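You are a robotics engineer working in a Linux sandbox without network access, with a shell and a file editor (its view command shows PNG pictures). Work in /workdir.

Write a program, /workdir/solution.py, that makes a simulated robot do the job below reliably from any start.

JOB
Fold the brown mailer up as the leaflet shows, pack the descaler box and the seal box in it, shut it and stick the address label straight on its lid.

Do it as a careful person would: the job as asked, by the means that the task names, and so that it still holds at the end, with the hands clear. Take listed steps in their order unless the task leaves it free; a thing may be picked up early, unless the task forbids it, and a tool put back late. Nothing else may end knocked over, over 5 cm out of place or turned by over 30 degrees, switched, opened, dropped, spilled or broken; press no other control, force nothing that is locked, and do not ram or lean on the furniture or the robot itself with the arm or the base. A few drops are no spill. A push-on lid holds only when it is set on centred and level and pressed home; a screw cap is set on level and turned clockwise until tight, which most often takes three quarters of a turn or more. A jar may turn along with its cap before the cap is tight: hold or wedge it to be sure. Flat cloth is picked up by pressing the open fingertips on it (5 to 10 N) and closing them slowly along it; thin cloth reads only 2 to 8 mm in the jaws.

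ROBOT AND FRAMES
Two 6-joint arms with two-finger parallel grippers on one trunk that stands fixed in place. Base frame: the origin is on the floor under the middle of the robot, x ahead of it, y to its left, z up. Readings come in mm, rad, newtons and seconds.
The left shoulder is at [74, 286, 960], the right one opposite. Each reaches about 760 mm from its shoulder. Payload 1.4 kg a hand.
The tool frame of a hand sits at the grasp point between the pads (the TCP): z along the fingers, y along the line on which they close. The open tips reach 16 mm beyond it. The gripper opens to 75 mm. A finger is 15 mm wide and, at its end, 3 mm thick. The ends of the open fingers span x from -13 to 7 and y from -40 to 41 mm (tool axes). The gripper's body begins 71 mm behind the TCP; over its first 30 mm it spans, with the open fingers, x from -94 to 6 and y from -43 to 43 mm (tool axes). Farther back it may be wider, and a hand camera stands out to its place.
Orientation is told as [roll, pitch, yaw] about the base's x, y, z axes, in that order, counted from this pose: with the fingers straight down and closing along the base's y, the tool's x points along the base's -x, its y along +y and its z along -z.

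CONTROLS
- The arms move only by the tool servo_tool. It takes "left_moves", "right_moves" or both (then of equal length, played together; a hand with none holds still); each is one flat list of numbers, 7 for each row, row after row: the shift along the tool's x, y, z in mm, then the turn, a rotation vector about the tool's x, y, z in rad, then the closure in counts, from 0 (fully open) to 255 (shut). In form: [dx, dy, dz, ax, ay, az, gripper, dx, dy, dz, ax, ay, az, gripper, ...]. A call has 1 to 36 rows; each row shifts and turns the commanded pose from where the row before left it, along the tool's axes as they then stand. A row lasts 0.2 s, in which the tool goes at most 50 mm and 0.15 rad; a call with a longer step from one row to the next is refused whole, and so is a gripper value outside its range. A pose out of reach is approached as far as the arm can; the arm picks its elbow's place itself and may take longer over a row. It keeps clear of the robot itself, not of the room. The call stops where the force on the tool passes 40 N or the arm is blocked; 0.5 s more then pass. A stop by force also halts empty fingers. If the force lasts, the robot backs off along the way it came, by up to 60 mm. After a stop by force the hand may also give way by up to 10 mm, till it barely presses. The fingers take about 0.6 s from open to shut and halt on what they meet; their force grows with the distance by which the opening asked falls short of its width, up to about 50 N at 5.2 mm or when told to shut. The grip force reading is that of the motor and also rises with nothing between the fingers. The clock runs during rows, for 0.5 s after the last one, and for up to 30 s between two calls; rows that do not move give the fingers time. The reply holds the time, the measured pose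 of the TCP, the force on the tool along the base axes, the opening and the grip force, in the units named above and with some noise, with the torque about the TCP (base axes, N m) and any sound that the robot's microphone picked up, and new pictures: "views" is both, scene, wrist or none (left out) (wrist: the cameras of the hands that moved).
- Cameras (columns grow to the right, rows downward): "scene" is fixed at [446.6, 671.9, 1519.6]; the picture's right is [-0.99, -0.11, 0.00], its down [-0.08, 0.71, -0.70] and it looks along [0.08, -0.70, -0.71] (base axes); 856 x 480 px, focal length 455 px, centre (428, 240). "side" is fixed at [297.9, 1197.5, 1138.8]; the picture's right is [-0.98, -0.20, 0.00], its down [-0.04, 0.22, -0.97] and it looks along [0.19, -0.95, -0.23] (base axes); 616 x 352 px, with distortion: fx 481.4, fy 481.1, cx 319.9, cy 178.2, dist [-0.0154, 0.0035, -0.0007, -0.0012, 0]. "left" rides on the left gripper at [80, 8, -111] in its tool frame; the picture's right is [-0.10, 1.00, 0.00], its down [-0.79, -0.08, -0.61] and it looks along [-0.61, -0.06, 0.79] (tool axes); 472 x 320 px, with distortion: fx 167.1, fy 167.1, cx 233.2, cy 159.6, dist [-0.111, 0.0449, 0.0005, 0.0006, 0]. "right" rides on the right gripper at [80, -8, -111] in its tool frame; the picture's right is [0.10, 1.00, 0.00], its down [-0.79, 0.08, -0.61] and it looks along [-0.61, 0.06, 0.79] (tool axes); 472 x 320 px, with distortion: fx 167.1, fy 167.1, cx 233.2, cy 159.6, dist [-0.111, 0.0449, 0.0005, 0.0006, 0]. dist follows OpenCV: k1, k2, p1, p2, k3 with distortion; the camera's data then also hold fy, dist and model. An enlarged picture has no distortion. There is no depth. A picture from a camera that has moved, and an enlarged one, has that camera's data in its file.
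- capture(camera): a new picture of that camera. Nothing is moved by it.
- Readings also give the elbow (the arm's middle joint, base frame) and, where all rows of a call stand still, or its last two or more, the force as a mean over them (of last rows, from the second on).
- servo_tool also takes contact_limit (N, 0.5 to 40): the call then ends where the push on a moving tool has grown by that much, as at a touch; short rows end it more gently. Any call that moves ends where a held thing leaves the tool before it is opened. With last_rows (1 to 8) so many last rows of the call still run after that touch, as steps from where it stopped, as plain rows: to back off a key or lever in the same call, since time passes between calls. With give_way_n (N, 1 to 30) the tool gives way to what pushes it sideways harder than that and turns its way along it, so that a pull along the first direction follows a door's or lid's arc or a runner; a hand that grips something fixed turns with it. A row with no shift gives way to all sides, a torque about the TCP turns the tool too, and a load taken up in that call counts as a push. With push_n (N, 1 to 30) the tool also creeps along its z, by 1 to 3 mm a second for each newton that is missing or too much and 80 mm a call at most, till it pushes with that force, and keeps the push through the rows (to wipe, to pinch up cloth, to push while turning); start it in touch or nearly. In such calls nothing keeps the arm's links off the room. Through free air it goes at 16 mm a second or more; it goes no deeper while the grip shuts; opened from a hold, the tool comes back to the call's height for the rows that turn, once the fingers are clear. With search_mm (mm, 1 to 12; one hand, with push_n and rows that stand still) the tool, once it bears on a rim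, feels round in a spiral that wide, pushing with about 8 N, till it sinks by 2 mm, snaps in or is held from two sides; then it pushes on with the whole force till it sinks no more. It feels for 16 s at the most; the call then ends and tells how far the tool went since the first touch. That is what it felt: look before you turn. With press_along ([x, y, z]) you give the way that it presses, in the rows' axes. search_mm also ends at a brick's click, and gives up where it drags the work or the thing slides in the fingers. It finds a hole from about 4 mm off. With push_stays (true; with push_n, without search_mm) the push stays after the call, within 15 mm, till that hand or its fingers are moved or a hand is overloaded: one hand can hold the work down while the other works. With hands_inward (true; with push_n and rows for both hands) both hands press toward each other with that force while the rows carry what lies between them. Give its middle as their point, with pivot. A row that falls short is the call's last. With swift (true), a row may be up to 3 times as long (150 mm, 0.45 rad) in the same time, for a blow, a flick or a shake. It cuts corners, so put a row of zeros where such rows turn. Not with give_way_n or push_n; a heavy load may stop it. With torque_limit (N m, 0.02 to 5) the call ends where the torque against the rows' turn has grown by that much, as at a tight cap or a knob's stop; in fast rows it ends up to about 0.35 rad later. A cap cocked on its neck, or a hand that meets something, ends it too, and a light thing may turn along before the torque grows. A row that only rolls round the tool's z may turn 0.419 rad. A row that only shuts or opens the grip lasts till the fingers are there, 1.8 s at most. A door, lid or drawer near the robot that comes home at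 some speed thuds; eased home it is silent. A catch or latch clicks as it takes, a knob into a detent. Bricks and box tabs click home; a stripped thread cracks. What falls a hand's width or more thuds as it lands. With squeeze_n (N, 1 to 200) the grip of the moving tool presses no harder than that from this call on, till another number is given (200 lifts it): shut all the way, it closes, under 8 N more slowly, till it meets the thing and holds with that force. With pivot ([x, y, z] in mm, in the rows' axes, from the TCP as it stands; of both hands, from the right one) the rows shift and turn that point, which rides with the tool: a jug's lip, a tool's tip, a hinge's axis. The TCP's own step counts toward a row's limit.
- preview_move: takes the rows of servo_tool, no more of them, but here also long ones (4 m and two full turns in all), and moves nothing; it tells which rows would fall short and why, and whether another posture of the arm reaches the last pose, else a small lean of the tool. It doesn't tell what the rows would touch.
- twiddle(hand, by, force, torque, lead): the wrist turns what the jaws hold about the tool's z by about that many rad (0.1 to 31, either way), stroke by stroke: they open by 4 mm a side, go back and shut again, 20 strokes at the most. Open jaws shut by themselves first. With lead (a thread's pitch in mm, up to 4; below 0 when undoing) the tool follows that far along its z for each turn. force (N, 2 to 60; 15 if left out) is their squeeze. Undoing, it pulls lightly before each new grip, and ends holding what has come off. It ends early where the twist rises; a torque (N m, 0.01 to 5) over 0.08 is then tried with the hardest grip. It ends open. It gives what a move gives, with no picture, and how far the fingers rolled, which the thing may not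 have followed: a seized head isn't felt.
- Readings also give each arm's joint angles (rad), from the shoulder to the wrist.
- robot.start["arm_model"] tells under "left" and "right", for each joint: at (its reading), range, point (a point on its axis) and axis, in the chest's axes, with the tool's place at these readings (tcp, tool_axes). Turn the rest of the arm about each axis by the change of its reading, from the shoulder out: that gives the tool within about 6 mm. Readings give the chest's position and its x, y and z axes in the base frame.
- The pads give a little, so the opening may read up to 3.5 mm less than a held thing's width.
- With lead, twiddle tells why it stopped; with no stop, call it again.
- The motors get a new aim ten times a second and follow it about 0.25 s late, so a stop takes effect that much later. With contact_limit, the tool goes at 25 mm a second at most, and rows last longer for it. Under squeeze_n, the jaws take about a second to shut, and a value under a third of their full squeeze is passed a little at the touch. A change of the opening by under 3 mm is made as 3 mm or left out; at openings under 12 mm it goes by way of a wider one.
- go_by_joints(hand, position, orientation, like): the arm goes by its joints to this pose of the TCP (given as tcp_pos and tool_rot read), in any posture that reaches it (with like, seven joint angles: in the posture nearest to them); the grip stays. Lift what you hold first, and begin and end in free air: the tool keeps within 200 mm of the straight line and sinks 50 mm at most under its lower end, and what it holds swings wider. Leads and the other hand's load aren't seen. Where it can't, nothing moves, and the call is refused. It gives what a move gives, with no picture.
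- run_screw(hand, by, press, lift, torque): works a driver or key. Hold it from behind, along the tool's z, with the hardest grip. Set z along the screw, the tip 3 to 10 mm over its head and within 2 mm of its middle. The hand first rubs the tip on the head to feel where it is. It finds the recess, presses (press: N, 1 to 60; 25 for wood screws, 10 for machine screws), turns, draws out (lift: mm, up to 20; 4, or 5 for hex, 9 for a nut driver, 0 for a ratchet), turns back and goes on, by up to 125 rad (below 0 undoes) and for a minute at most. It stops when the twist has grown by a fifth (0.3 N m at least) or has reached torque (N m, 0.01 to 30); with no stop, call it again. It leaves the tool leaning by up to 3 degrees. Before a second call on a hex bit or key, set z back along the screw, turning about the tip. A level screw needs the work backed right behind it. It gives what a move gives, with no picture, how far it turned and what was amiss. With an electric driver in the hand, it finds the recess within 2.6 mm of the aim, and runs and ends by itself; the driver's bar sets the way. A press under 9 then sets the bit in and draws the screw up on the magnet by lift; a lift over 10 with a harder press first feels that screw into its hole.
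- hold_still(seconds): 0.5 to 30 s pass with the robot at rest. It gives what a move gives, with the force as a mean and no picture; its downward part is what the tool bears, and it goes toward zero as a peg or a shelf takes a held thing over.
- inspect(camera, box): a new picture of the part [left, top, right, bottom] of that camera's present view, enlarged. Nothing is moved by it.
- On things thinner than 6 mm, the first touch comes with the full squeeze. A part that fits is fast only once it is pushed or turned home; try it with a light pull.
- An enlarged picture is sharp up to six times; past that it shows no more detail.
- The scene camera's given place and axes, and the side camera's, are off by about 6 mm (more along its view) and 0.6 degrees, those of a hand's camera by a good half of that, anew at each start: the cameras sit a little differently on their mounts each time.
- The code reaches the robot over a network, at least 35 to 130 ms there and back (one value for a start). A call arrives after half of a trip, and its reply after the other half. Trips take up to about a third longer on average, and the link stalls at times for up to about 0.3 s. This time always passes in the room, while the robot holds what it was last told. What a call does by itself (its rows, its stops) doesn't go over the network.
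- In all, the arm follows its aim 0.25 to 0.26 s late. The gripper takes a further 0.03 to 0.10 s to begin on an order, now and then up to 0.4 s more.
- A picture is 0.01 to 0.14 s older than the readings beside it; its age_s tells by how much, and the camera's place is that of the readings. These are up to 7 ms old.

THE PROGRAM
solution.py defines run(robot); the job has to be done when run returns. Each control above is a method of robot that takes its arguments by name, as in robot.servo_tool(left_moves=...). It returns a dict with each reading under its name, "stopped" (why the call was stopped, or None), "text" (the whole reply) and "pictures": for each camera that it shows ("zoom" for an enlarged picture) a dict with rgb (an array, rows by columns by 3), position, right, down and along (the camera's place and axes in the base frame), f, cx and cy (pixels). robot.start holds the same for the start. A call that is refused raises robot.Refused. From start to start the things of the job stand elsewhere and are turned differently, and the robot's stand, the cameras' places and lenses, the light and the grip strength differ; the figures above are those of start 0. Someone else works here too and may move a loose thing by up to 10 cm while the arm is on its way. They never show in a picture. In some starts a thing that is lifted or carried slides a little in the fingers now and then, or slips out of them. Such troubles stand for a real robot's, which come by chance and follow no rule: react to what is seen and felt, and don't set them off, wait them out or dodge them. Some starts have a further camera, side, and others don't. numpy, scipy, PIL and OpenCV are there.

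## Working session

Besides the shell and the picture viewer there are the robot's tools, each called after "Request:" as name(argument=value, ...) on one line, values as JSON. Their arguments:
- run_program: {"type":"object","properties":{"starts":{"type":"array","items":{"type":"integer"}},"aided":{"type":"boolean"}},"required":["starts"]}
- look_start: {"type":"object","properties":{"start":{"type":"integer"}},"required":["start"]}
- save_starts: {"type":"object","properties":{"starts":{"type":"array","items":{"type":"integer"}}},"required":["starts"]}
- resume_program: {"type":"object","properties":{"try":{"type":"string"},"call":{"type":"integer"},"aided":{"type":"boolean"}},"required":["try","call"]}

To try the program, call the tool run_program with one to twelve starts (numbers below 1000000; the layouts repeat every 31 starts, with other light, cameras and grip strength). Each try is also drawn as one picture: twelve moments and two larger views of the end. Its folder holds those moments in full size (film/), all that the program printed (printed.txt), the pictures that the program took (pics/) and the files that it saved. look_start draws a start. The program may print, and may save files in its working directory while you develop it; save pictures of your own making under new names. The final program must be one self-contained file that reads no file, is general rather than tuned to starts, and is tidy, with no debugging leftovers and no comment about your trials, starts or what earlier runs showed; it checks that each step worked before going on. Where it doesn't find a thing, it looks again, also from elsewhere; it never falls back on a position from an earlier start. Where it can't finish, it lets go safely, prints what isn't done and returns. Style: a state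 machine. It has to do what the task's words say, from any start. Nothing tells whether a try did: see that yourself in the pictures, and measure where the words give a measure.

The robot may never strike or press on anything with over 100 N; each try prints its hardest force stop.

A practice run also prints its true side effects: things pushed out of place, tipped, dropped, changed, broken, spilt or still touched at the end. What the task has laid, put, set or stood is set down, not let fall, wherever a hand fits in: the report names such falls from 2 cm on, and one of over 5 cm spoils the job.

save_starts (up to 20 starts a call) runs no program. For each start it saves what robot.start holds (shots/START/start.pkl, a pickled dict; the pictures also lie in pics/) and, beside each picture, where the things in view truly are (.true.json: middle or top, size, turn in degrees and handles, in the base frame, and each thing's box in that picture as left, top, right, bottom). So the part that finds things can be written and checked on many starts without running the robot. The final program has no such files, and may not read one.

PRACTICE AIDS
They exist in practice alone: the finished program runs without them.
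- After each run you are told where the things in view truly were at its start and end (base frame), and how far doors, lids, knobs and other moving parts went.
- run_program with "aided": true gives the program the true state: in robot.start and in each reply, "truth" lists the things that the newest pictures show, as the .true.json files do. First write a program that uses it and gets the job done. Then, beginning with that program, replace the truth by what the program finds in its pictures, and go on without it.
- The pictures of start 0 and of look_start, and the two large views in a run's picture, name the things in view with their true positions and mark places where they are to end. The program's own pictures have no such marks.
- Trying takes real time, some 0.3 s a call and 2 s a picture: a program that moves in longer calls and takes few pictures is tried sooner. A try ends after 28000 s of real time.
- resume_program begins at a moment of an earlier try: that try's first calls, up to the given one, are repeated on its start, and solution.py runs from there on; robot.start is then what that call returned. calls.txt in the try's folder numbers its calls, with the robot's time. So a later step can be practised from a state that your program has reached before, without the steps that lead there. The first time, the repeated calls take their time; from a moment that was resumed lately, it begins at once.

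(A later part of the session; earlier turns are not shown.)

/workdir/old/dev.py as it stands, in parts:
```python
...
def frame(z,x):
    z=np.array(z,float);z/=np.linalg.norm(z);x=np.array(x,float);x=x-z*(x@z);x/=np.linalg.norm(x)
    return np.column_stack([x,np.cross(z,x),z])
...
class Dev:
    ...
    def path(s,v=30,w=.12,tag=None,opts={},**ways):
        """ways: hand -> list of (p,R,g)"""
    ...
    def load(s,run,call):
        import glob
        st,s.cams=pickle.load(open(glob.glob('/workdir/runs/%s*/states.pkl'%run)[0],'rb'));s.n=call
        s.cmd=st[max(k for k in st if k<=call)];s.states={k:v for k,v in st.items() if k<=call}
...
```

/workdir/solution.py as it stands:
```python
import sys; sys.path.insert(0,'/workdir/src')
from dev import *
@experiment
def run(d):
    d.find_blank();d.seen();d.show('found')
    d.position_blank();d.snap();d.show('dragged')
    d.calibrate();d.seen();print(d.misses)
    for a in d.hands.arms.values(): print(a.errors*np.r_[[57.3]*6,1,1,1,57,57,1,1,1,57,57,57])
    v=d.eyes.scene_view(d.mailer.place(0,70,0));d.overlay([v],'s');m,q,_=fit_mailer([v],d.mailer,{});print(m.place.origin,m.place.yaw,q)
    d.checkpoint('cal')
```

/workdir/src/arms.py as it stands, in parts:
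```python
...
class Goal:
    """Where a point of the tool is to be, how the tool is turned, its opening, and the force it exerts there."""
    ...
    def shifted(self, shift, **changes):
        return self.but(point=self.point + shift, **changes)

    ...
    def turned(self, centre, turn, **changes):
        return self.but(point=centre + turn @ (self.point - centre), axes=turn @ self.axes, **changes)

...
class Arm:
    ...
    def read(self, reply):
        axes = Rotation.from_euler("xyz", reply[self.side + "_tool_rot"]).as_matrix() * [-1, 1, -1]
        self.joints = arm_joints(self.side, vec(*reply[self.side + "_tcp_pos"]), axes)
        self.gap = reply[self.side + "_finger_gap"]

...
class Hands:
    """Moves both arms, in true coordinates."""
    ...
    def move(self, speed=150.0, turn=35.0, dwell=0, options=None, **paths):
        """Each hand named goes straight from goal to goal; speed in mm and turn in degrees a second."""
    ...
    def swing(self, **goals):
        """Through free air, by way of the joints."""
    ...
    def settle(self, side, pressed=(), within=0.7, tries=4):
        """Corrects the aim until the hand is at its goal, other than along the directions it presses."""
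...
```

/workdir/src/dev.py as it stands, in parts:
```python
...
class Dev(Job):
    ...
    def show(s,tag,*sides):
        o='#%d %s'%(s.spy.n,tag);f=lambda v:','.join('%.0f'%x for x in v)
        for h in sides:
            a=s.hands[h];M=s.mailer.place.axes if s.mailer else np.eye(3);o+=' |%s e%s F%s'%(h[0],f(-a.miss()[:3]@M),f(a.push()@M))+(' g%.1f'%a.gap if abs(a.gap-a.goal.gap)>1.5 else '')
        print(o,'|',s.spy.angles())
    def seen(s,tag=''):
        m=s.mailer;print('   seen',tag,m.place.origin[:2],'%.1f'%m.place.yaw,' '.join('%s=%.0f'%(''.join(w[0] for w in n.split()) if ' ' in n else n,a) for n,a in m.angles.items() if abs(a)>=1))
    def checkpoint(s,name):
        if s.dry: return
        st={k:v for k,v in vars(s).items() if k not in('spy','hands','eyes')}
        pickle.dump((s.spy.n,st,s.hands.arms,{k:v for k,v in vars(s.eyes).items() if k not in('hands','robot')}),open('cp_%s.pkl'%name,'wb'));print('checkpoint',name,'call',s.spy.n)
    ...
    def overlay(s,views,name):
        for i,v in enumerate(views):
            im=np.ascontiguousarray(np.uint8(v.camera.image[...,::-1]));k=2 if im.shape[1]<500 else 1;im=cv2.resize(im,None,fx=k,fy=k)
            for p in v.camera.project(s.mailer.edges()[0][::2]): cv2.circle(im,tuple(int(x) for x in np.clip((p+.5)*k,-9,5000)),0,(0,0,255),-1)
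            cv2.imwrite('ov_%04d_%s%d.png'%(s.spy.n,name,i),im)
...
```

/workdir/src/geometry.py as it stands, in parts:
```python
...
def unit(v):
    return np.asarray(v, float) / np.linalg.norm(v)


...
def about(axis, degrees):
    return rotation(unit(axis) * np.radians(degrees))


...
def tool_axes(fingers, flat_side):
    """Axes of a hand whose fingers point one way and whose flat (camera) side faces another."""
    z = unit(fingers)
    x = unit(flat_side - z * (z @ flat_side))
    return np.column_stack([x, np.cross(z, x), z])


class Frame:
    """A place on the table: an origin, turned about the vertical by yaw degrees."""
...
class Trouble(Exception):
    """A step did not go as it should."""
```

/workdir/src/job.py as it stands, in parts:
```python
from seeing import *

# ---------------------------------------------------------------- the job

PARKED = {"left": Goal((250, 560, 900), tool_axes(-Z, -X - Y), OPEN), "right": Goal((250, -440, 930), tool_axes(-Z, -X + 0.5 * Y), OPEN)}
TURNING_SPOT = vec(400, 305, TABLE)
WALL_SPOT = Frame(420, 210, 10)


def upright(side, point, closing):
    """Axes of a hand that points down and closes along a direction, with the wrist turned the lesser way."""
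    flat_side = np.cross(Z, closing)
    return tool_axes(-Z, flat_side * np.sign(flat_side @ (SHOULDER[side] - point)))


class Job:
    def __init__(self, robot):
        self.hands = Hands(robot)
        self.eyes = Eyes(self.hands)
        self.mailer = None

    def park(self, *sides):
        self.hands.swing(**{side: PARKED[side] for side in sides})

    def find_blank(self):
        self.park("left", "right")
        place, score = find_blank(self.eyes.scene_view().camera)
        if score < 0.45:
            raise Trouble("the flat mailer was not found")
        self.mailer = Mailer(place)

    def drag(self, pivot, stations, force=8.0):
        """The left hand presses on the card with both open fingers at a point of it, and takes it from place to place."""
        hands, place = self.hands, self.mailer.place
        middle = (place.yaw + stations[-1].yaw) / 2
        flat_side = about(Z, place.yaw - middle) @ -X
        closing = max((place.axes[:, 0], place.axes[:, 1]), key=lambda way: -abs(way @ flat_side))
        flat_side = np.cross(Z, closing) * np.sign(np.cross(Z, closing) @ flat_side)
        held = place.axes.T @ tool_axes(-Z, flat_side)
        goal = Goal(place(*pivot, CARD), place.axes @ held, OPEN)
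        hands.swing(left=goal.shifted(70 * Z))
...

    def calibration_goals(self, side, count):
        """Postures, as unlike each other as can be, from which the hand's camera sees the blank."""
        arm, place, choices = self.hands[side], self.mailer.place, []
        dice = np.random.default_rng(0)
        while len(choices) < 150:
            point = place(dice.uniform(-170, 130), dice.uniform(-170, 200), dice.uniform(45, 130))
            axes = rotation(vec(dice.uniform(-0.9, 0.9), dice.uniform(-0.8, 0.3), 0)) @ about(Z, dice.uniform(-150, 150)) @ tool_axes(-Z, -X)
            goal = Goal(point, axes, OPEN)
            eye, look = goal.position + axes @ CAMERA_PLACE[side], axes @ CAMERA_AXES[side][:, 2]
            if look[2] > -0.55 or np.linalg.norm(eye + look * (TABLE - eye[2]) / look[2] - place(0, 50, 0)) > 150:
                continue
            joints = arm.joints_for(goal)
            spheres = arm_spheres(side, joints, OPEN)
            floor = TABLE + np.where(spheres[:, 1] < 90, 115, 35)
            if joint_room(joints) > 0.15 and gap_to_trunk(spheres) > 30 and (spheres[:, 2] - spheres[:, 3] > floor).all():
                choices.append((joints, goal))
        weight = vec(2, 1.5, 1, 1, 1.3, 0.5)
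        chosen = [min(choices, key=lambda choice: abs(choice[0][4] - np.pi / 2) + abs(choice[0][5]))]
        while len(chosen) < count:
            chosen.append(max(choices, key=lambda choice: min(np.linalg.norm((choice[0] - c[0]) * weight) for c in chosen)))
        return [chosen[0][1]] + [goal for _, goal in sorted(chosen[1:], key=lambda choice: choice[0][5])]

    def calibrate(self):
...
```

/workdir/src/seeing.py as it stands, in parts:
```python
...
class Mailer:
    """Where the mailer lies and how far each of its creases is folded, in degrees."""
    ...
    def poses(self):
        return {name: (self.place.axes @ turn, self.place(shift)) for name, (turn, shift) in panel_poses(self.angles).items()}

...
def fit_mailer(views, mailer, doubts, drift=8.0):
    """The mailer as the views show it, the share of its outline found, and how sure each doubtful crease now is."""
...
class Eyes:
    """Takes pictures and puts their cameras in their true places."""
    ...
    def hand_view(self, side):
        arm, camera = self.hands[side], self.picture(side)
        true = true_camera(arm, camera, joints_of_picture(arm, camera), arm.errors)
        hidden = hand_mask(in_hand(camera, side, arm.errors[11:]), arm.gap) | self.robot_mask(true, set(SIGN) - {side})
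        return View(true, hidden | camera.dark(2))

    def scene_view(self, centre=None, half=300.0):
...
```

```bash
cd /workdir && cat src/cameras.py src/seeing.py
```

```text
from arms import *
from mailer import *

# ---------------------------------------------------------------- cameras


class Camera:
    """A picture and the place from which it was taken."""

    def __init__(self, picture):
        self.image = picture["rgb"].astype(np.float32)
        self.position = vec(*picture["position"])
        u, _, vt = np.linalg.svd(np.array([picture["right"], picture["down"], picture["along"]], float).T)
        self.axes = u @ vt
        self.focal = vec(picture["f"], picture.get("fy", picture["f"]))
        self.centre = vec(picture["cx"], picture["cy"]) - 0.5
        self.lens = np.zeros(5) if picture.get("dist") is None else vec(*picture["dist"])

    def placed(self, position, axes):
        other = object.__new__(Camera)
        vars(other).update(vars(self), position=position, axes=axes)
        return other

    def moved(self, change, pivot):
        turn = rotation(change[3:])
        return self.placed(pivot + turn @ (self.position - pivot) + change[:3], turn @ self.axes)

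    def project(self, points):
        local = (points - self.position) @ self.axes
        depth = np.maximum(local[..., 2], 1e-3)
        x, y = local[..., 0] / depth, local[..., 1] / depth
        k1, k2, p1, p2, _ = self.lens
        r = np.minimum(x * x + y * y, 9)
        k = 1 + k1 * r + k2 * r * r
        return np.stack([x * k + 2 * p1 * x * y + p2 * (r + 2 * x * x),
                         y * k + p1 * (r + 2 * y * y) + 2 * p2 * x * y], -1) * self.focal + self.centre

    def shows(self, pixels, border=3):
        return ((pixels > border) & (pixels < vec(*self.image.shape[1::-1]) - 1 - border)).all(-1)

    def normals(self, points, ways):
        """Pixels of edge points, and the picture's direction to the right of the way along the edge."""
        pixels = self.project(points)
        normals = (self.project(points + 0.1 * ways) - pixels)[:, ::-1] * [-1, 1]
        return pixels, normals / (np.linalg.norm(normals, axis=1, keepdims=True) + 1e-9)

    def warmth(self):
        return self.image[..., 0] - self.image[..., 2]

    def card(self):
        """How much each pixel looks like brown card: about 1 on card, 0 on the table and on dark things."""
        red, green, blue = cv2.GaussianBlur(self.image, (0, 0), 1).transpose(2, 0, 1)
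        tint = (red - blue) / (red + green + blue + 30)
        browns = tint[(tint > 0.1) & (tint < 0.25)]
        level = np.percentile(browns, 70) if browns.size > 300 else 0.16
        return np.clip((tint - level + 0.1) / 0.05, 0, 1)

    def dark(self, grow=3):
        value = cv2.GaussianBlur(self.image.max(2), (0, 0), 1)
        return cv2.dilate(np.uint8(value < 0.42 * np.percentile(value, 85)), np.ones((2 * grow + 1,) * 2)) > 0


def sample(image, pixels):
    return map_coordinates(image, [pixels[..., 1], pixels[..., 0]], order=1, mode="nearest")


def find_edges(image, pixels, normals, reach):
    """Along each normal, the place where the image falls most steeply, and how steeply."""
    steps = np.arange(-reach - 2, reach + 2.01, 0.5)
    line = pixels[:, None] + steps[:, None] * normals[:, None]
    beside = (normals[:, ::-1] * [1, -1])[:, None]
    fall = -2 * gaussian_filter1d(sum(sample(image, line + k * beside) for k in (-1, 0, 1)) / 3, 1.6, axis=1, order=1)
    best, rows = 4 + np.argmax(fall[:, 4:-4], 1), np.arange(len(pixels))
    a, b, c = (fall[rows, best + k] for k in (-1, 0, 1))
    offsets = steps[best] + 0.5 * np.clip(0.5 * (a - c) / np.minimum(a - 2 * b + c, -1e-6), -1, 1)
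    return pixels + offsets[:, None] * normals, b


def fit_camera(camera, image, points, ways, pivot, spread, reaches, hidden):
    """The change of the camera's pose that lays known edges on those in the image, its covariance, and the share found."""
    change = np.zeros(6)
    for reach in reaches:
        pixels, normals = camera.moved(change, pivot).normals(points, ways)
        seen = camera.shows(pixels) & (sample(hidden, pixels) == 0)
        if seen.sum() < 40:
            return None
        edges, fall = find_edges(image, pixels[seen], normals[seen], reach)
        clear = fall > 0.3 * np.percentile(fall, 75)
        used, edges, normals = points[seen][clear], edges[clear], normals[seen][clear]

        def misfit(x):
            return np.r_[((camera.moved(x, pivot).project(used) - edges) * normals).sum(1), 0.3 * x / spread]

        fit = least_squares(misfit, change, loss="cauchy", f_scale=max(0.3, reach / 6), x_scale=spread)
        change = fit.x
    return change, 0.25 * np.linalg.inv(fit.jac.T @ fit.jac), (abs(fit.fun[:-6]) < 0.6).sum() / seen.sum()


def on_table(camera, image, left, far, size, step, height=TABLE):
    """The image as seen from above: rows run toward the robot from x = far, columns to its right from y = left."""
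    rows, columns = np.mgrid[:size[0], :size[1]]
    pixels = camera.project(np.stack([far - rows * step, left - columns * step, np.full(size, height)], -1)).astype(np.float32)
    return cv2.remap(image, pixels[..., 0], pixels[..., 1], cv2.INTER_LINEAR)


def find_blank(camera):
    """Where the flat blank lies, and how well its shape matches (about 1 at best)."""
    step, left, far, half = 5.0, 1050.0, 1150.0, 66
    card = on_table(camera, camera.card(), left, far, (280, 340), step)
    best = (-1, None)
    for yaw in range(-180, 180, 3):
        shape = np.zeros((2 * half + 1,) * 2, np.float32)
        for *_, corners in PANELS.values():
            flat = np.array(corners) @ about(Z, yaw)[:2, :2].T
            cv2.fillPoly(shape, [np.int32(np.round(half - flat[:, ::-1] / step))], 1)
        ring = cv2.dilate(shape, np.ones((9, 9))) - shape
        _, score, _, (column, row) = cv2.minMaxLoc(cv2.matchTemplate(card, shape / shape.sum() - ring / ring.sum(), cv2.TM_CCORR))
        if score > best[0]:
            best = score, Frame(far - (row + half) * step, left - (column + half) * step, yaw)
    score, place = best
    points, ways = blank_outline()
    for reach in (5, 3, 2):
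        pixels, normals = camera.normals(place(points), ways @ place.axes.T)
        edges, fall = find_edges(camera.warmth(), pixels, normals, reach)
        clear = camera.shows(pixels) & (fall > 0.3 * np.percentile(fall, 75))
        place = place.moved(*least_squares(lambda x: ((camera.project(place.moved(*x)(points)) - edges) * normals).sum(1)[clear],
                                           np.zeros(3), loss="soft_l1").x)
    return place, score


# ---------------------------------------------------------------- calibration against the flat blank

CAMERA_PLACE = {"left": vec(80.3, 7.8, -111.6), "right": vec(80.3, -7.8, -110.5)}
CAMERA_AXES = {side: np.array([[0.0973 * s, 0.9953, 0], [-0.7871, 0.0769 * s, -0.6121], [-0.6092, 0.0596 * s, 0.7908]]).T
               for side, s in SIGN.items()}
FINGER_INSIDE = [(3, 37.5, 14.5), (-4, 37.5, 15.1), (-13, 37.5, 7.1), (-22, 37.5, -5.2), (-33, 37.5, -23.2), (-44, 37.5, -39.6)]
FINGER_OUTSIDE = [(7, 54.0, -38), (7, 48.4, -25), (7, 43.4, -12), (7, 41.9, -3), (7, 40.5, 5), (7, 38.8, 13)]
ERROR_SPREAD = vec(0.025, 0.015, 0.015, 0.04, 0.04, 0.04, 10, 2, 3, 0.008, 0.008, 0.6, 0.6, 0.8, 0.004, 0.004, 0.004)


def in_hand(camera, side, mount):
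    """A hand's camera in the axes of its tool."""
    return camera.placed(CAMERA_PLACE[side], CAMERA_AXES[side]).moved(mount, TIP)


def joints_of_picture(arm, camera):
    axes = camera.axes @ CAMERA_AXES[arm.side].T
    return arm.bent(arm_joints(arm.side, camera.position - axes @ CAMERA_PLACE[arm.side], axes))


def true_camera(arm, camera, joints, errors):
    position, axes = arm.pose_at(joints, errors)
    local = in_hand(camera, arm.side, errors[11:])
    return camera.placed(position + axes @ local.position, axes @ local.axes)


def hand_mask(camera, gap):
    """The pixels that a hand hides from its own camera, which is given in the tool's axes."""
    mask = np.zeros(camera.image.shape[:2], np.uint8)
    parts = [[(x, y, z) for x in (-94, 8) for y in (-46, 46) for z in (-101, -62)],
             [(x, y, z) for x in (-72, -14) for y in (-30, 30) for z in (-135, -100)]]
    for s in (-1, 1):
        parts.append([(x, s * (gap / 2 + y), z) for x, z, thick in ((7, 16, 3), (-7, 16, 3), (7, -55, 27), (-60, -40, 20), (7, -75, 27))
                      for y in (0, thick)])
    for part in parts:
        cv2.fillConvexPoly(mask, cv2.convexHull(np.int32(camera.project(np.array(part, float)).round())), 1)
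    return cv2.dilate(mask, np.ones((7, 7)))


def fit_mount(side, camera):
    """How the camera sits on its hand, from the outline of the open fingers."""
    points, ways = [], []
    for line in map(np.array, (FINGER_INSIDE, FINGER_OUTSIDE)):
        for outline in (line[::-1], line * [1, -1, 1]):
            for a, b in zip(outline, outline[1:]):
                points += [a + (b - a) * t for t in (0.125, 0.375, 0.625, 0.875)]
                ways += [unit(b - a)] * 4
    fit = fit_camera(in_hand(camera, side, np.zeros(6)), -camera.image.mean(2), np.array(points), -np.array(ways), TIP,
                     vec(3, 3, 4, 0.006, 0.006, 0.006), (9, 6, 4, 2, 2), np.zeros(camera.image.shape[:2], np.uint8))
    return fit[0] if fit and fit[2] > 0.7 else None


def locate_camera(camera, place, hidden, pivot):
    """Where a hand's camera truly is, from the flat blank in its picture: that pose and its covariance."""
    points, ways = blank_outline()
    points, ways = place(points), ways @ place.axes.T
    card, hidden = cv2.GaussianBlur(camera.card(), (0, 0), 2), np.uint8(hidden | camera.dark())
    best = (-np.inf, None)
    for pan in np.radians(np.arange(-9, 9.1, 1.5)):
        for tilt in np.radians(np.arange(-9, 9.1, 1.5)):
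            trial = camera.placed(camera.position, camera.axes @ rotation([tilt, pan, 0]))
            pixels, normals = trial.normals(points, ways)
            seen = camera.shows(pixels) & (sample(hidden, pixels) == 0)
            score = (sample(card, pixels - 5 * normals) - sample(card, pixels + 5 * normals))[seen].sum()
            best = max(best, (score, trial), key=lambda pair: pair[0])
    fit = fit_camera(best[1], camera.warmth(), points, ways, pivot, vec(10, 10, 10, 0.05, 0.05, 0.05), (12, 8, 5, 3, 2), hidden)
    return (best[1].moved(fit[0], pivot), fit[1]) if fit and fit[2] > 0.6 else None


def fit_arms(hands, sightings, mounts, place):
    """Sets the arms' errors so that they explain the sightings, each a camera's pose in the blank's axes.
    Returns where the blank then lies, and what remains unexplained of each sighting in mm."""
    slack = np.diag(vec(0.5, 0.5, 0.5, 0.002, 0.002, 0.002) ** 2)
    weights = [np.linalg.inv(np.linalg.cholesky(covariance + slack)) for *_, covariance in sightings]
    expected = np.concatenate([np.r_[np.zeros(11), mounts[side]] for side in mounts] + [np.zeros(3)])
    spread = np.r_[np.tile(ERROR_SPREAD, len(mounts)), 100, 100, 10]

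    def misses(x):
        errors, blank = dict(zip(mounts, x[:-3].reshape(-1, 17))), place.moved(*x[-3:])
        for side, joints, pivot, seen, _ in sightings:
            model = true_camera(hands[side], seen, joints, errors[side])
            turn = blank.axes.T @ model.axes @ seen.axes.T
            shift = blank.local(model.position) + turn @ (pivot - seen.position) - pivot
            yield np.r_[blank.axes @ shift, blank.axes @ rotation_vector(turn)]

    start = np.concatenate([np.r_[hands[side].errors[:11], mounts[side]] for side in mounts] + [np.zeros(3)])
    x = least_squares(lambda x: np.concatenate([w @ miss for w, miss in zip(weights, misses(x))] + [(x - expected) / spread]),
                      start, x_scale=spread, loss="soft_l1", f_scale=2.5, ftol=1e-4).x
    for side, errors in zip(mounts, x[:-3].reshape(-1, 17)):
        hands[side].errors = errors
    return place.moved(*x[-3:]), np.array([np.linalg.norm(miss[:3]) for miss in misses(x)])
from cameras import *

# ---------------------------------------------------------------- seeing the folded mailer


def panel_edges(step=4.0):
    """For each panel, points round the edge of both its faces, and the way along the edge at each."""
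    edges = {}
    for name, (*_, corners) in PANELS.items():
        points, ways = [], []
        for a, b in zip(corners, corners[1:] + corners[:1]):
            a, b = vec(*a, 0), vec(*b, 0)
            count = max(1, int(np.linalg.norm(b - a) / step))
            points += [a + (b - a) * (i + 0.5) / count for i in range(count)]
            ways += [unit(b - a)] * count
        edges[name] = np.vstack([points, points + CARD * Z]), np.vstack([ways, ways])
    return edges


def panel_rings():
    """Each panel's outline, with enough points on it to bend in a wide lens."""
    return {name: np.array([vec(*a, CARD / 2) + vec(*np.subtract(b, a), 0) * t
                            for a, b in zip(corners, corners[1:] + corners[:1]) for t in (0, 0.25, 0.5, 0.75)])
            for name, (*_, corners) in PANELS.items()}


EDGES, RINGS = panel_edges(), panel_rings()


class Mailer:
    """Where the mailer lies and how far each of its creases is folded, in degrees."""

    def __init__(self, place, angles=()):
        self.place, self.angles = place, {**dict.fromkeys(PANELS, 0.0), **dict(angles)}

    def changed(self, change, names):
        return Mailer(self.place.moved(*change[:3]), {**self.angles, **{n: self.angles[n] + d for n, d in zip(names, change[3:])}})

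    def poses(self):
        return {name: (self.place.axes @ turn, self.place(shift)) for name, (turn, shift) in panel_poses(self.angles).items()}

    def point(self, panel, u, v, w=CARD / 2):
        turn, shift = self.poses()[panel]
        return turn @ vec(u, v, w) + shift

    def edges(self):
        poses = self.poses()
        return (np.vstack([EDGES[name][0] @ turn.T + shift for name, (turn, shift) in poses.items()]),
                np.vstack([EDGES[name][1] @ turn.T for name, (turn, _) in poses.items()]))

    def silhouette(self, camera, scale=1.0, faces=(0,)):
        mask = np.zeros([int(n * scale) for n in camera.image.shape[:2]], np.uint8)
        for name, (turn, shift) in self.poses().items():
            for w in faces:
                pixels = (camera.project((RINGS[name] + w * Z) @ turn.T + shift) + 0.5) * scale - 0.5
                cv2.fillPoly(mask, [np.int32(np.clip(pixels, -4000, 4000) * 16)], 1, shift=4)
        return mask


class View:
    """A camera in its true place, and which of its pixels the robot hides."""

    def __init__(self, camera, hidden):
        self.camera, self.hidden, self.warmth = camera, np.uint8(hidden), camera.warmth()
        self.scale = 200 / camera.image.shape[1]
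        size = [int(n * self.scale) for n in camera.image.shape[1::-1]]
        self.votes = cv2.resize((camera.card() - 0.5) * (hidden == 0), size, interpolation=cv2.INTER_AREA)

    def agreement(self, mailer):
        return float((self.votes * mailer.silhouette(self.camera, self.scale)).sum())


def search_mailer(views, mailer, doubts, drift):
    """Moves the mailer and its doubtful creases, step by smaller step, till its silhouette covers the card best."""
    names = list(doubts)
    spread = vec(drift, drift, drift / 2.5, *doubts.values())
    change = np.zeros(len(spread))

    def merit(x):
        return sum(view.agreement(mailer.changed(x, names)) for view in views) - 2 * ((x / spread) ** 2).sum()

    best = merit(change)
    for size in (1, 0.5, 0.25, 0.25, 0.12):
        for k in range(len(spread)):
            for trial in [change + np.eye(len(spread))[k] * spread[k] * size * t for t in (-2, -1, -0.5, 0.5, 1, 2)]:
                score = merit(trial)
                if score > best:
                    best, change = score, trial
    return change, spread


def fit_mailer(views, mailer, doubts, drift=8.0):
    """The mailer as the views show it, the share of its outline found, and how sure each doubtful crease now is."""
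    names = list(doubts)
    change, spread = search_mailer(views, mailer, doubts, drift)
    for reach in (6, 4, 3, 2):
        guess, found, expected = mailer.changed(change, names), [], 0
        points, ways = guess.edges()
        for view in views:
            cover = guess.silhouette(view.camera, 2.0, (-CARD / 2, CARD / 2))
            pixels, normals = view.camera.normals(points, ways)
            normals *= np.where(sample(cover, 2 * (pixels + 3 * normals) + 0.5) > 0, -1, 1)[:, None]
            covered = [sample(cover, 2 * (pixels + k * normals) + 0.5) > 0 for k in (-3, 0.9, 2, 4)]
            seen = covered[0] & ~np.any(covered[1:], 0) & view.camera.shows(pixels) & (sample(view.hidden, pixels) == 0)
            if seen.sum() > 10:
                edges, fall = find_edges(view.warmth, pixels[seen], normals[seen], reach)
                clear = fall > 0.2 * np.percentile(fall, 75)
                found.append((view.camera, np.flatnonzero(seen)[clear], edges[clear], normals[seen][clear]))
                expected += seen.sum()
        if not found:
            return mailer, 0.0, doubts

        def misfit(x):
            points = mailer.changed(x, names).edges()[0]
            return np.concatenate([((camera.project(points[used]) - edges) * normals).sum(1)
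                                   for camera, used, edges, normals in found] + [x / spread])

        fit = least_squares(misfit, change, loss="cauchy", f_scale=max(0.7, reach / 4), x_scale=spread, ftol=1e-4)
        change = fit.x
    sure = 2 * np.sqrt(np.diag(np.linalg.pinv(fit.jac.T @ fit.jac)))[3:]
    return mailer.changed(change, names), (abs(fit.fun[:-len(spread)]) < 1.5).sum() / expected, dict(zip(names, sure))


class Eyes:
    """Takes pictures and puts their cameras in their true places."""

    def __init__(self, hands):
        self.hands, self.robot = hands, hands.robot
        self.scene = Camera(self.robot.start["pictures"]["scene"])
        self.scene_error = np.zeros(6), self.scene.position

    def picture(self, name):
        return Camera(self.robot.capture(camera=name)["pictures"][name])

    def robot_mask(self, camera, sides):
        mask = np.zeros(camera.image.shape[:2], np.uint8)
        for arm in (self.hands[side] for side in sides):
            for sphere in arm_spheres(arm.side, arm.joints + arm.errors[:6], arm.gap):
                centre = sphere[:3] + arm.errors[6:9]
                depth = (centre - camera.position) @ camera.axes[:, 2]
                if depth > 1.5 * sphere[3]:
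                    radius = (sphere[3] + 5) / depth * camera.focal[0] + 2
                    cv2.circle(mask, [int(v) for v in camera.project(centre)], int(radius), 1, -1)
        return mask

    def hand_view(self, side):
        arm, camera = self.hands[side], self.picture(side)
        true = true_camera(arm, camera, joints_of_picture(arm, camera), arm.errors)
        hidden = hand_mask(in_hand(camera, side, arm.errors[11:]), arm.gap) | self.robot_mask(true, set(SIGN) - {side})
        return View(true, hidden | camera.dark(2))

    def scene_view(self, centre=None, half=300.0):
        if centre is None:
            camera = self.picture("scene")
        else:
            given = self.scene.moved(*self.scene_error)
            pixels = given.project(centre + half * np.array([X, -X, Y, -Y, 0.8 * Z]))
            size = vec(*self.scene.image.shape[1::-1])
            box = np.r_[np.clip(pixels.min(0), 0, size - 40), np.clip(pixels.max(0), 40, size)]
            camera = Camera(self.robot.inspect(camera="scene", box=[int(v) for v in box])["pictures"]["zoom"])
        camera = camera.moved(*self.scene_error)
        return View(camera, self.robot_mask(camera, SIGN) | camera.dark(2))
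```

```bash
cd /workdir && cat mock.py mont.py; ls runs | tail -20; ls old
```

```text
"""dry run: python3 mock.py START ; ideal arms, drawn pictures; reports clearances"""
import sys,glob,json,pickle,runpy,os; sys.path.insert(0,'/workdir/src')
import dev
from dev import *
class Mock:
    dry=True
    class Refused(Exception): pass
    def __init__(s,n):
        s.start=pickle.load(open(f'/workdir/shots/{n}/start.pkl','rb'));s.r=dict(s.start);s.k=0
        s.c={h:[*arm_points(h,Arm(h,s.r).joints)[:2],0] for h in SIGN};s.job=None
    def set(s,arms):
        s.c={h:[*arm_points(h,a.aim)[:2],255*(1-a.goal.gap/75)] for h,a in arms.items()}
    def out(s):
        for h,c in s.c.items():
            p,R=c[:2]
            if s.job and h in s.loaded: p,R,_=arm_points(h,s.loaded[h])
            s.r[h+'_tcp_pos']=list(p);s.r[h+'_tool_rot']=list(Rotation.from_matrix(R*[-1,1,-1]).as_euler('xyz'));s.r[h+'_finger_gap']=75*(1-c[2]/255)
        return dict(s.r,stopped=None,text='')
    loaded={}
    def __getattr__(s,n): return lambda **k:s.out()
def play(self,steps,options):
    """ideal motion, with checks"""
    w={};job=JOB[0];job.spy.n+=1
    for goals in (dict(zip(steps,row)) for row in zip(*steps.values())):
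        for h,g in goals.items():
            a=self[h];a.goal=g;a.trim=np.zeros(6);a.aim=a.aim_for(g);a.joints=a.joints_for(g);a.gap=g.gap
            for q in(a.aim,a.joints):
                if joint_room(q)<.04: w[h+' reach']=min(w.get(h+' reach',(9,)),(round(joint_room(q),2),str(np.degrees(q).round())))
            if min(a.aim[4],np.pi-a.aim[4])<.2: w[h+' singular']=1
        def low(k,v,lim):
            if v<lim: w[k]=min(w.get(k,99),round(v))
        sp={h:arm_spheres(h,self[h].aim,self[h].gap) for h in SIGN};low('arms(aim)',gap_between(*sp.values()),5)
        for h in steps: low(h+' trunk',gap_to_trunk(sp[h]),0)
        sp={h:arm_spheres(h,self[h].joints,self[h].gap) for h in SIGN};low('arms',gap_between(*sp.values()),5)
        for h in steps:
            g=goals[h];P=hand_points(g.gap)@g.axes.T+g.position;low(h+' table',min(P[:,2].min(),(sp[h][:29,2]-sp[h][:29,3]).min())-TABLE,-.5)
            low(h+' board',(np.hypot(np.maximum(sp[h][:,1]-20,0),np.maximum(sp[h][:,2]-830,0))-sp[h][:,3]).min() if getattr(job,'mind_board',True) else 9,0)
            if job.mailer:
                for name,(T,sh) in job.mailer.poses().items():
                    if name in getattr(job,'touching',()) or not any(abs(job.mailer.angles[k])>5 for k in chain(name)): continue
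                    L=(sp[h][:,:3]-sh)@T;poly=np.float32(PANELS[name][3]);near=abs(L[:,2]-1.5)<sp[h][:,3]+1
                    for l,r in zip(L[near],sp[h][near,3]):
                        if r>11: low(h+' '+name,np.hypot(max(0,-cv2.pointPolygonTest(poly,(l[0],l[1]),True)),l[2]-1.5)-r-1.5,0)
    if w:
        f=[x for x in traceback.extract_stack() if x.filename.endswith(('job.py','solution.py','steps.py'))][-1];key=(f.name,f.lineno,tuple(w))
        if key not in SAID or os.environ.get('ALL'): print('MOCK',f.name,f.lineno,w,file=sys.stderr)
        SAID.add(key)
SAID=set()
def chain(n): return [] if n is None else [n]+chain(PANELS[n][0])
def hand_points(gap):
    P=[(x,s*(gap/2+y),z) for s in(-1,1) for x,z,t in((7,16,3),(-7,16,3),(-22,-3,8),(-44,-23,15),(-64,-36,20),(-101,-47,25),(7,-50,25),(7,-70,27),(-94,-70,27)) for y in(0,t)]
    return np.array(P+[(x,y,z) for x in(-94,6) for y in(-43,43) for z in(-71,-101)]+[(x,y,z) for x in(70,105) for y in(-22,22) for z in(-100,-136)],float)
JOB=[]
if __name__=='__main__':
    Hands.play=play;Hands.settle=lambda *a,**k:None;Arm.correct=lambda *a,**k:None;Hands.wait=lambda *a,**k:None
    init=Dev.__init__
    def init2(s,r): init(s,r);JOB.append(s)
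    Dev.__init__=init2;n=int(sys.argv[1]) if len(sys.argv)>1 else 0
    def fb(s): s.park('left','right');x,y,a=json.load(open('/workdir/truepose.json'))[n];s.mailer=Mailer(Frame(x,y,np.degrees(a)))
    Dev.find_blank=fb
    def cal(s):
        for h in SIGN:
            G=s.calibration_goals(h,11)
            for g in [G[0].shifted(40*Z)]+G+[G[0].shifted(40*Z)]: s.hands.swing(**{h:g})
            s.park(h)
        s.misses=0
    Dev.calibrate=cal;Dev.look=lambda *a,**k:None
    os.makedirs('/tmp/mock',exist_ok=True);os.chdir('/tmp/mock')
    if not os.environ.get('V'): sys.stdout=open('out.txt','w')
    try: runpy.run_path('/workdir/solution.py')['run'](Mock(n))
    finally: print('mock done',file=sys.stderr)
import sys,glob,cv2,numpy as np,os
# usage: mont.py [run|-] cols scale pattern... ; makes pics/m.png
def last(): return sorted(glob.glob('/workdir/runs/*'))[-1]
run=last() if sys.argv[1]=='-' else glob.glob('/workdir/runs/%s*'%sys.argv[1])[0]
cols=int(sys.argv[2]);sc=float(sys.argv[3]);fs=[]
for p in sys.argv[4:]: fs+=sorted(glob.glob(os.path.join(run,p)))
ims=[]
for f in fs:
    im=cv2.imread(f);im=cv2.resize(im,None,fx=sc,fy=sc,interpolation=cv2.INTER_AREA);cv2.putText(im,os.path.basename(f)[:-4],(3,14),0,.5,(0,255,255),1);ims.append(im)
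H=max(i.shape[0] for i in ims);W=max(i.shape[1] for i in ims)
o=np.zeros((H*((len(ims)+cols-1)//cols),W*cols,3),np.uint8)
for k,im in enumerate(ims): o[k//cols*H:k//cols*H+im.shape[0],k%cols*W:k%cols*W+im.shape[1]]=im
cv2.imwrite('/workdir/pics/m.png',o);print(run,len(ims),o.shape)
006_start0
007_start0
008_start0
009_start0
010_start0
011_start0
012_start0
013_start0
014_start0
015_start0
016_start0
017_start0
018_start0
019_start0
019_start13
019_start24
019_start31
020_start0
020_start17
020_start26
an_cal.py
an_cal2.py
an_cal3.py
an_cal4.py
an_finger.py
an_lay.py
an_probe.py
dev.py
idk.py
kin.py
mock.py
vis.py
```

View /workdir/start0/pics/000_scene.png

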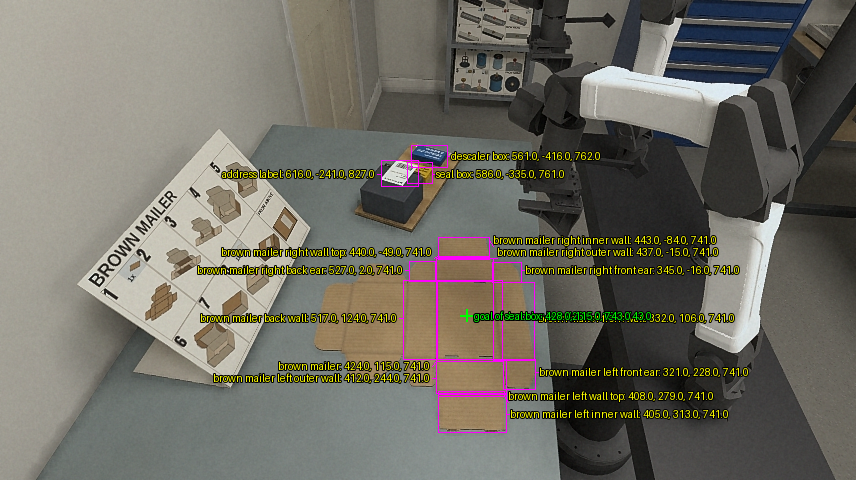

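```bash
cd /workdir && python3 - <<'EOF'
import re
s=open('src/job.py').read()
cal=s[s.index('    def calibration_goals'):]
head='''from seeing import *

# ---------------------------------------------------------------- what both hands know how to do

PARKED = {"left": Goal((250, 560, 900), tool_axes(-Z, -X - Y), OPEN), "right": Goal((250, -440, 930), tool_axes(-Z, -X + 0.5 * Y), OPEN)}
CREASE_MOMENT = 0.01  # N mm for each degree and each mm of a crease's length
U, V = X, Y


def leaning(along_u, along_v, flat_side):
    """Axes of a hand whose fingers point down and by so many degrees along u and v."""
    return tool_axes(vec(np.tan(np.radians(along_u)), np.tan(np.radians(along_v)), -1), flat_side)


def touching(point, axes, direction, gap=0.0, force=0.0):
    """The goal in which the foremost part of the fingertips meets a point, pushing in that direction."""
    corners = np.array([(x, s * (gap / 2 + y), TIP[2]) for x in (-7, 7) for s in (-1, 1) for y in (0, 3)])
    lead = corners @ axes.T @ direction
    weights = np.exp(lead - lead.max())
    return Goal(point, axes, gap, weights @ corners / weights.sum(), force * direction)


class Skills:
    def __init__(self, robot):
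        self.hands = Hands(robot)
        self.eyes = Eyes(self.hands)
        self.mailer = None

    def park(self, *sides):
        self.hands.swing(**{side: PARKED[side] for side in sides})

    def look(self, doubts=(), sides=(), drift=8.0):
        views = [self.eyes.scene_view(self.mailer.place(0, 30, 0), 300)] + [self.eyes.hand_view(side) for side in sides]
        self.mailer, share, sure = fit_mailer(views, self.mailer, dict(doubts), drift)
        return views, share, sure

    def pin(self, side, point, axes, force=14.0, gap=0.0, above=90.0):
        """Presses the fingertips down on a point."""
        hands, goal = self.hands, touching(point, axes, -Z, gap, force)
        free = goal.but(force=(0, 0, 0))
        hands.swing(**{side: free.shifted(above * Z)})
        hands.move(speed=100, **{side: free.shifted(6 * Z)})
        hands.settle(side, within=2)
        hands.move(speed=50, **{side: goal})

    def lift_off(self, side, way=90 * Z):
        free = self.hands[side].goal.but(force=(0, 0, 0))
        self.hands.move(speed=100, **{side: [free, free.shifted(way)]})

    def scoop(self, side, panel, edge, axes, degrees, push=5.5):
        """Lifts a panel off the table: one open finger presses against its edge and rises with it."""
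        hands, mailer = self.hands, self.mailer
        _, hinge, outward, _ = PANELS[panel]
        hinge = mailer.place(*(vec(*edge) - outward[:2] * ((vec(*edge) - hinge) @ outward[:2])), CARD / 2)
        outward = mailer.place.axes @ outward
        at = vec(0, np.sign(axes[:, 1] @ outward) * OPEN / 2, TIP[2])
        height = (axes @ (at - touching(hinge, axes, -Z, OPEN).at))[2]
        goal = Goal(mailer.place(*edge, height), axes, OPEN, at)
        beside = goal.shifted(7 * outward)
        hands.swing(**{side: beside.shifted(80 * Z)})
        hands.move(speed=100, **{side: beside.shifted(8 * Z)})
        hands.settle(side, within=1.5)
        hands.move(speed=40, **{side: [beside.but(force=-3 * Z), goal.but(force=-3 * Z - push * outward)]})
        self.show("on edge", side)
        for angle in np.linspace(0, degrees, 5)[1:]:
            turn = about(np.cross(outward, Z), angle)
            hands.move(speed=40, **{side: goal.turned(hinge, turn, axes=axes, force=turn @ (1.5 * Z - push * outward))})
            self.show("scoop %d" % angle, side)

    def pushing(self, panel, spot, axes, angle, gap=0.0, off=0.0):
        """The goal in which the fingertips hold a panel at an angle by a spot on its underside, or stand off from it."""
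        _, hinge, outward, corners = PANELS[panel]
        turn, shift = Mailer(self.mailer.place, {**self.mailer.angles, panel: angle}).poses()[panel]
        length = np.ptp(np.array(corners) @ np.cross(outward, Z)[:2])
        force = 0.0 if off else CREASE_MOMENT * length * angle / ((vec(*spot) - hinge) @ outward[:2])
        return touching(turn @ vec(*spot, -off) + shift, axes, turn[:, 2], gap, force)

'''
open('src/skills.py','w').write(head+cal)
open('src/job.py','w').write('''from skills import *

# ---------------------------------------------------------------- the job

TURNING_SPOT = vec(395, 280, TABLE)
WALL_SPOT = Frame(410, 235, 10)


class Job(Skills):
    def find_blank(self):
        self.park("left", "right")
        place, score = find_blank(self.eyes.scene_view().camera)
        if score < 0.45:
            raise Trouble("the flat mailer was not found")
        self.mailer = Mailer(place)

    def slide_blank(self, target):
        """The left hand presses on the middle of the floor and draws the blank along."""
        hands, place = self.hands, self.mailer.place
        self.pin("left", place(0, 0, CARD), tool_axes(-Z, -X), force=8)
        way = unit(target - place.origin)
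        hands.move(speed=80, left=hands["left"].goal.shifted(target - place.origin, force=3 * way - 8 * Z))
        hands.settle("left", pressed=[Z], within=2)
        self.lift_off("left")
        self.mailer.place = Frame(*target[:2], place.yaw)

    def turn_blank(self, yaw):
        """The right hand pins the middle of the floor and the left one pushes the edge of the tuck flap round it."""
        hands, place = self.hands, self.mailer.place
        outward = unit((place.origin - SHOULDER["right"]) * [1, 1, 0])
        self.pin("right", place(0, 0, CARD), tool_axes(outward - Z, -outward), force=6)
        s = np.sign(yaw - place.yaw)

        def on_edge(frame, off=0.0, force=0.0):
            point = frame(s * (83 + off), 265, 0)
            away = (point - SHOULDER["left"]) * [1, 1, 0]
            axes = tool_axes(unit(away) * np.clip((np.linalg.norm(away) - 380) / 350, 0, 1) - Z, -away)
            push = -s * frame.axes[:, 0]
            goal = touching(point, axes, -Z, force=3)
            return goal.shifted(-push * (push @ axes @ (touching(point, axes, push).at - goal.at)), force=goal.force + force * push)

        self.pin("left", on_edge(place, 10).point, on_edge(place, 10).axes, force=3)
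        frames = [Frame(*place.origin[:2], angle) for angle in np.linspace(place.yaw, yaw, 2 + int(abs(yaw - place.yaw) / 8))]
        hands.move(speed=80, left=[on_edge(frame, force=3) for frame in frames])
        hands.settle("left", pressed=[Z], within=3)
        self.show("turned", "left", "right")
        self.lift_off("left")
        self.lift_off("right")
        self.mailer.place = frames[-1]
''')
s=open('src/dev.py').read()
s=s.replace("    def checkpoint(s,name):","""    def look(s,*a,tag='',**k):
        if s.dry: return
        views,share,sure=Job.look(s,*a,**k);s.seen(tag+' q%.2f'%share+''.join(' ~%.0f'%v for v in sure.values()));s.overlay(views,'v');return views,share,sure
    def checkpoint(s,name):""")
open('src/dev.py','w').write(s)
s=open('mock.py').read()
s=s.replace("('job.py','solution.py','steps.py')","('job.py','solution.py','skills.py')").replace(";Dev.look=lambda *a,**k:None","")
open('mock.py','w').write(s)
EOF
cat > solution.py <<'EOF'
import sys; sys.path.insert(0,'/workdir/src')
from dev import *
@experiment
def run(d):
    d.find_blank();d.seen();d.show('found')
    d.slide_blank(TURNING_SPOT);d.show('slid');d.park('left')
    d.calibrate();d.seen();d.show('cal');print(np.median(d.misses),np.max(d.misses))
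    d.turn_blank(WALL_SPOT.yaw);d.park('left');d.look(drift=20);d.show('turned')
    d.slide_blank(WALL_SPOT.origin);d.park('left');d.look(drift=20);d.show('slid')
    d.checkpoint('A')
EOF
for n in 0 17 26 3 9; do python3 mock.py $n; done; python3 -c "
import json,numpy as np
for i,(x,y,a) in enumerate(json.load(open('truepose.json'))[:31]): print(i,round(x),round(y),round(np.degrees(a)),end=' | ')"
```

```text
0 424 115 -84 | 1 410 231 -63 | 2 388 266 -88 | 3 359 215 -51 | 4 437 276 -93 | 5 404 169 -79 | 6 439 63 -96 | 7 385 95 -109 | 8 446 314 -100 | 9 477 306 -79 | 10 417 331 -117 | 11 422 200 -93 | 12 445 217 -63 | 13 362 130 -71 | 14 419 181 -73 | 15 311 161 -73 | 16 317 150 -120 | 17 316 205 -138 | 18 415 218 -47 | 19 483 238 -68 | 20 369 276 -90 | 21 424 218 -41 | 22 452 324 -124 | 23 410 26 -87 | 24 321 112 -62 | 25 429 241 -69 | 26 346 263 -36 | 27 300 240 -92 | 28 446 269 -50 | 29 316 226 -98 | 30 379 241 -41 | MOCK run 7 {'right reach': (np.float64(-0.0), '[64. 63. 28. 73. 88.  8.]')}
MOCK pin 41 {'right reach': (np.float64(0.01), '[60. 73. 29. 33. 90. -0.]')}
MOCK lift_off 48 {'right reach': (np.float64(0.01), '[60. 73. 29. 33. 90. -0.]')}
MOCK pin 41 {'arms(aim)': -24, 'arms': -24}
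MOCK pin 42 {'arms(aim)': -25, 'arms': -25}
MOCK pin 44 {'arms(aim)': -25, 'arms': -25}
MOCK slide_blank 22 {'arms(aim)': -55, 'arms': -44}
MOCK lift_off 48 {'arms(aim)': -49, 'arms': -44}
MOCK park 30 {'arms(aim)': -20, 'arms': -20}
mock done
MOCK pin 41 {'right reach': (np.float64(0.01), '[60. 73. 29. 33. 90. -0.]')}
MOCK pin 41 {'arms': -14}
MOCK pin 42 {'left board': -15}
MOCK pin 44 {'left board': -15}
MOCK turn_blank 44 {'left board': -15, 'arms': -13}
MOCK lift_off 48 {'right reach': (np.float64(0.01), '[60. 73. 29. 33. 90. -0.]')}
MOCK pin 41 {'arms(aim)': -24, 'arms': -24}
MOCK pin 42 {'arms(aim)': -25, 'arms': -25}
MOCK pin 44 {'arms(aim)': -25, 'arms': -25}
MOCK slide_blank 22 {'arms(aim)': -55, 'arms': -44}
MOCK lift_off 48 {'arms(aim)': -49, 'arms': -44}
MOCK park 30 {'arms(aim)': -20, 'arms': -20}
mock done
MOCK pin 41 {'right reach': (np.float64(0.01), '[60. 73. 29. 33. 90. -0.]')}
MOCK lift_off 48 {'right reach': (np.float64(0.01), '[60. 73. 29. 33. 90. -0.]')}
MOCK pin 41 {'arms(aim)': -24, 'arms': -24}
MOCK pin 42 {'arms(aim)': -25, 'arms': -25}
MOCK pin 44 {'arms(aim)': -25, 'arms': -25}
MOCK slide_blank 22 {'arms(aim)': -55, 'arms': -44}
MOCK lift_off 48 {'arms(aim)': -49, 'arms': -44}
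MOCK park 30 {'arms(aim)': -20, 'arms': -20}
mock done
MOCK run 7 {'right reach': (np.float64(-0.09), '[55. 65. 23. 75. 90. -0.]')}
MOCK pin 41 {'right reach': (np.float64(0.01), '[60. 73. 29. 33. 90. -0.]')}
MOCK lift_off 48 {'right reach': (np.float64(0.01), '[60. 73. 29. 33. 90. -0.]')}
MOCK pin 41 {'arms(aim)': -24, 'arms': -24}
MOCK pin 42 {'arms(aim)': -25, 'arms': -25}
MOCK pin 44 {'arms(aim)': -25, 'arms': -25}
MOCK slide_blank 22 {'arms(aim)': -55, 'arms': -44}
MOCK lift_off 48 {'arms(aim)': -49, 'arms': -44}
MOCK park 30 {'arms(aim)': -20, 'arms': -20}
mock done
MOCK pin 41 {'right reach': (np.float64(0.01), '[60. 73. 29. 33. 90. -0.]')}
MOCK lift_off 48 {'right reach': (np.float64(0.01), '[60. 73. 29. 33. 90. -0.]')}
MOCK pin 41 {'arms(aim)': -24, 'arms': -24}
MOCK pin 42 {'arms(aim)': -25, 'arms': -25}
MOCK pin 44 {'arms(aim)': -25, 'arms': -25}
MOCK slide_blank 22 {'arms(aim)': -55, 'arms': -44}
MOCK lift_off 48 {'arms(aim)': -49, 'arms': -44}
MOCK park 30 {'arms(aim)': -20, 'arms': -20}
mock done
```

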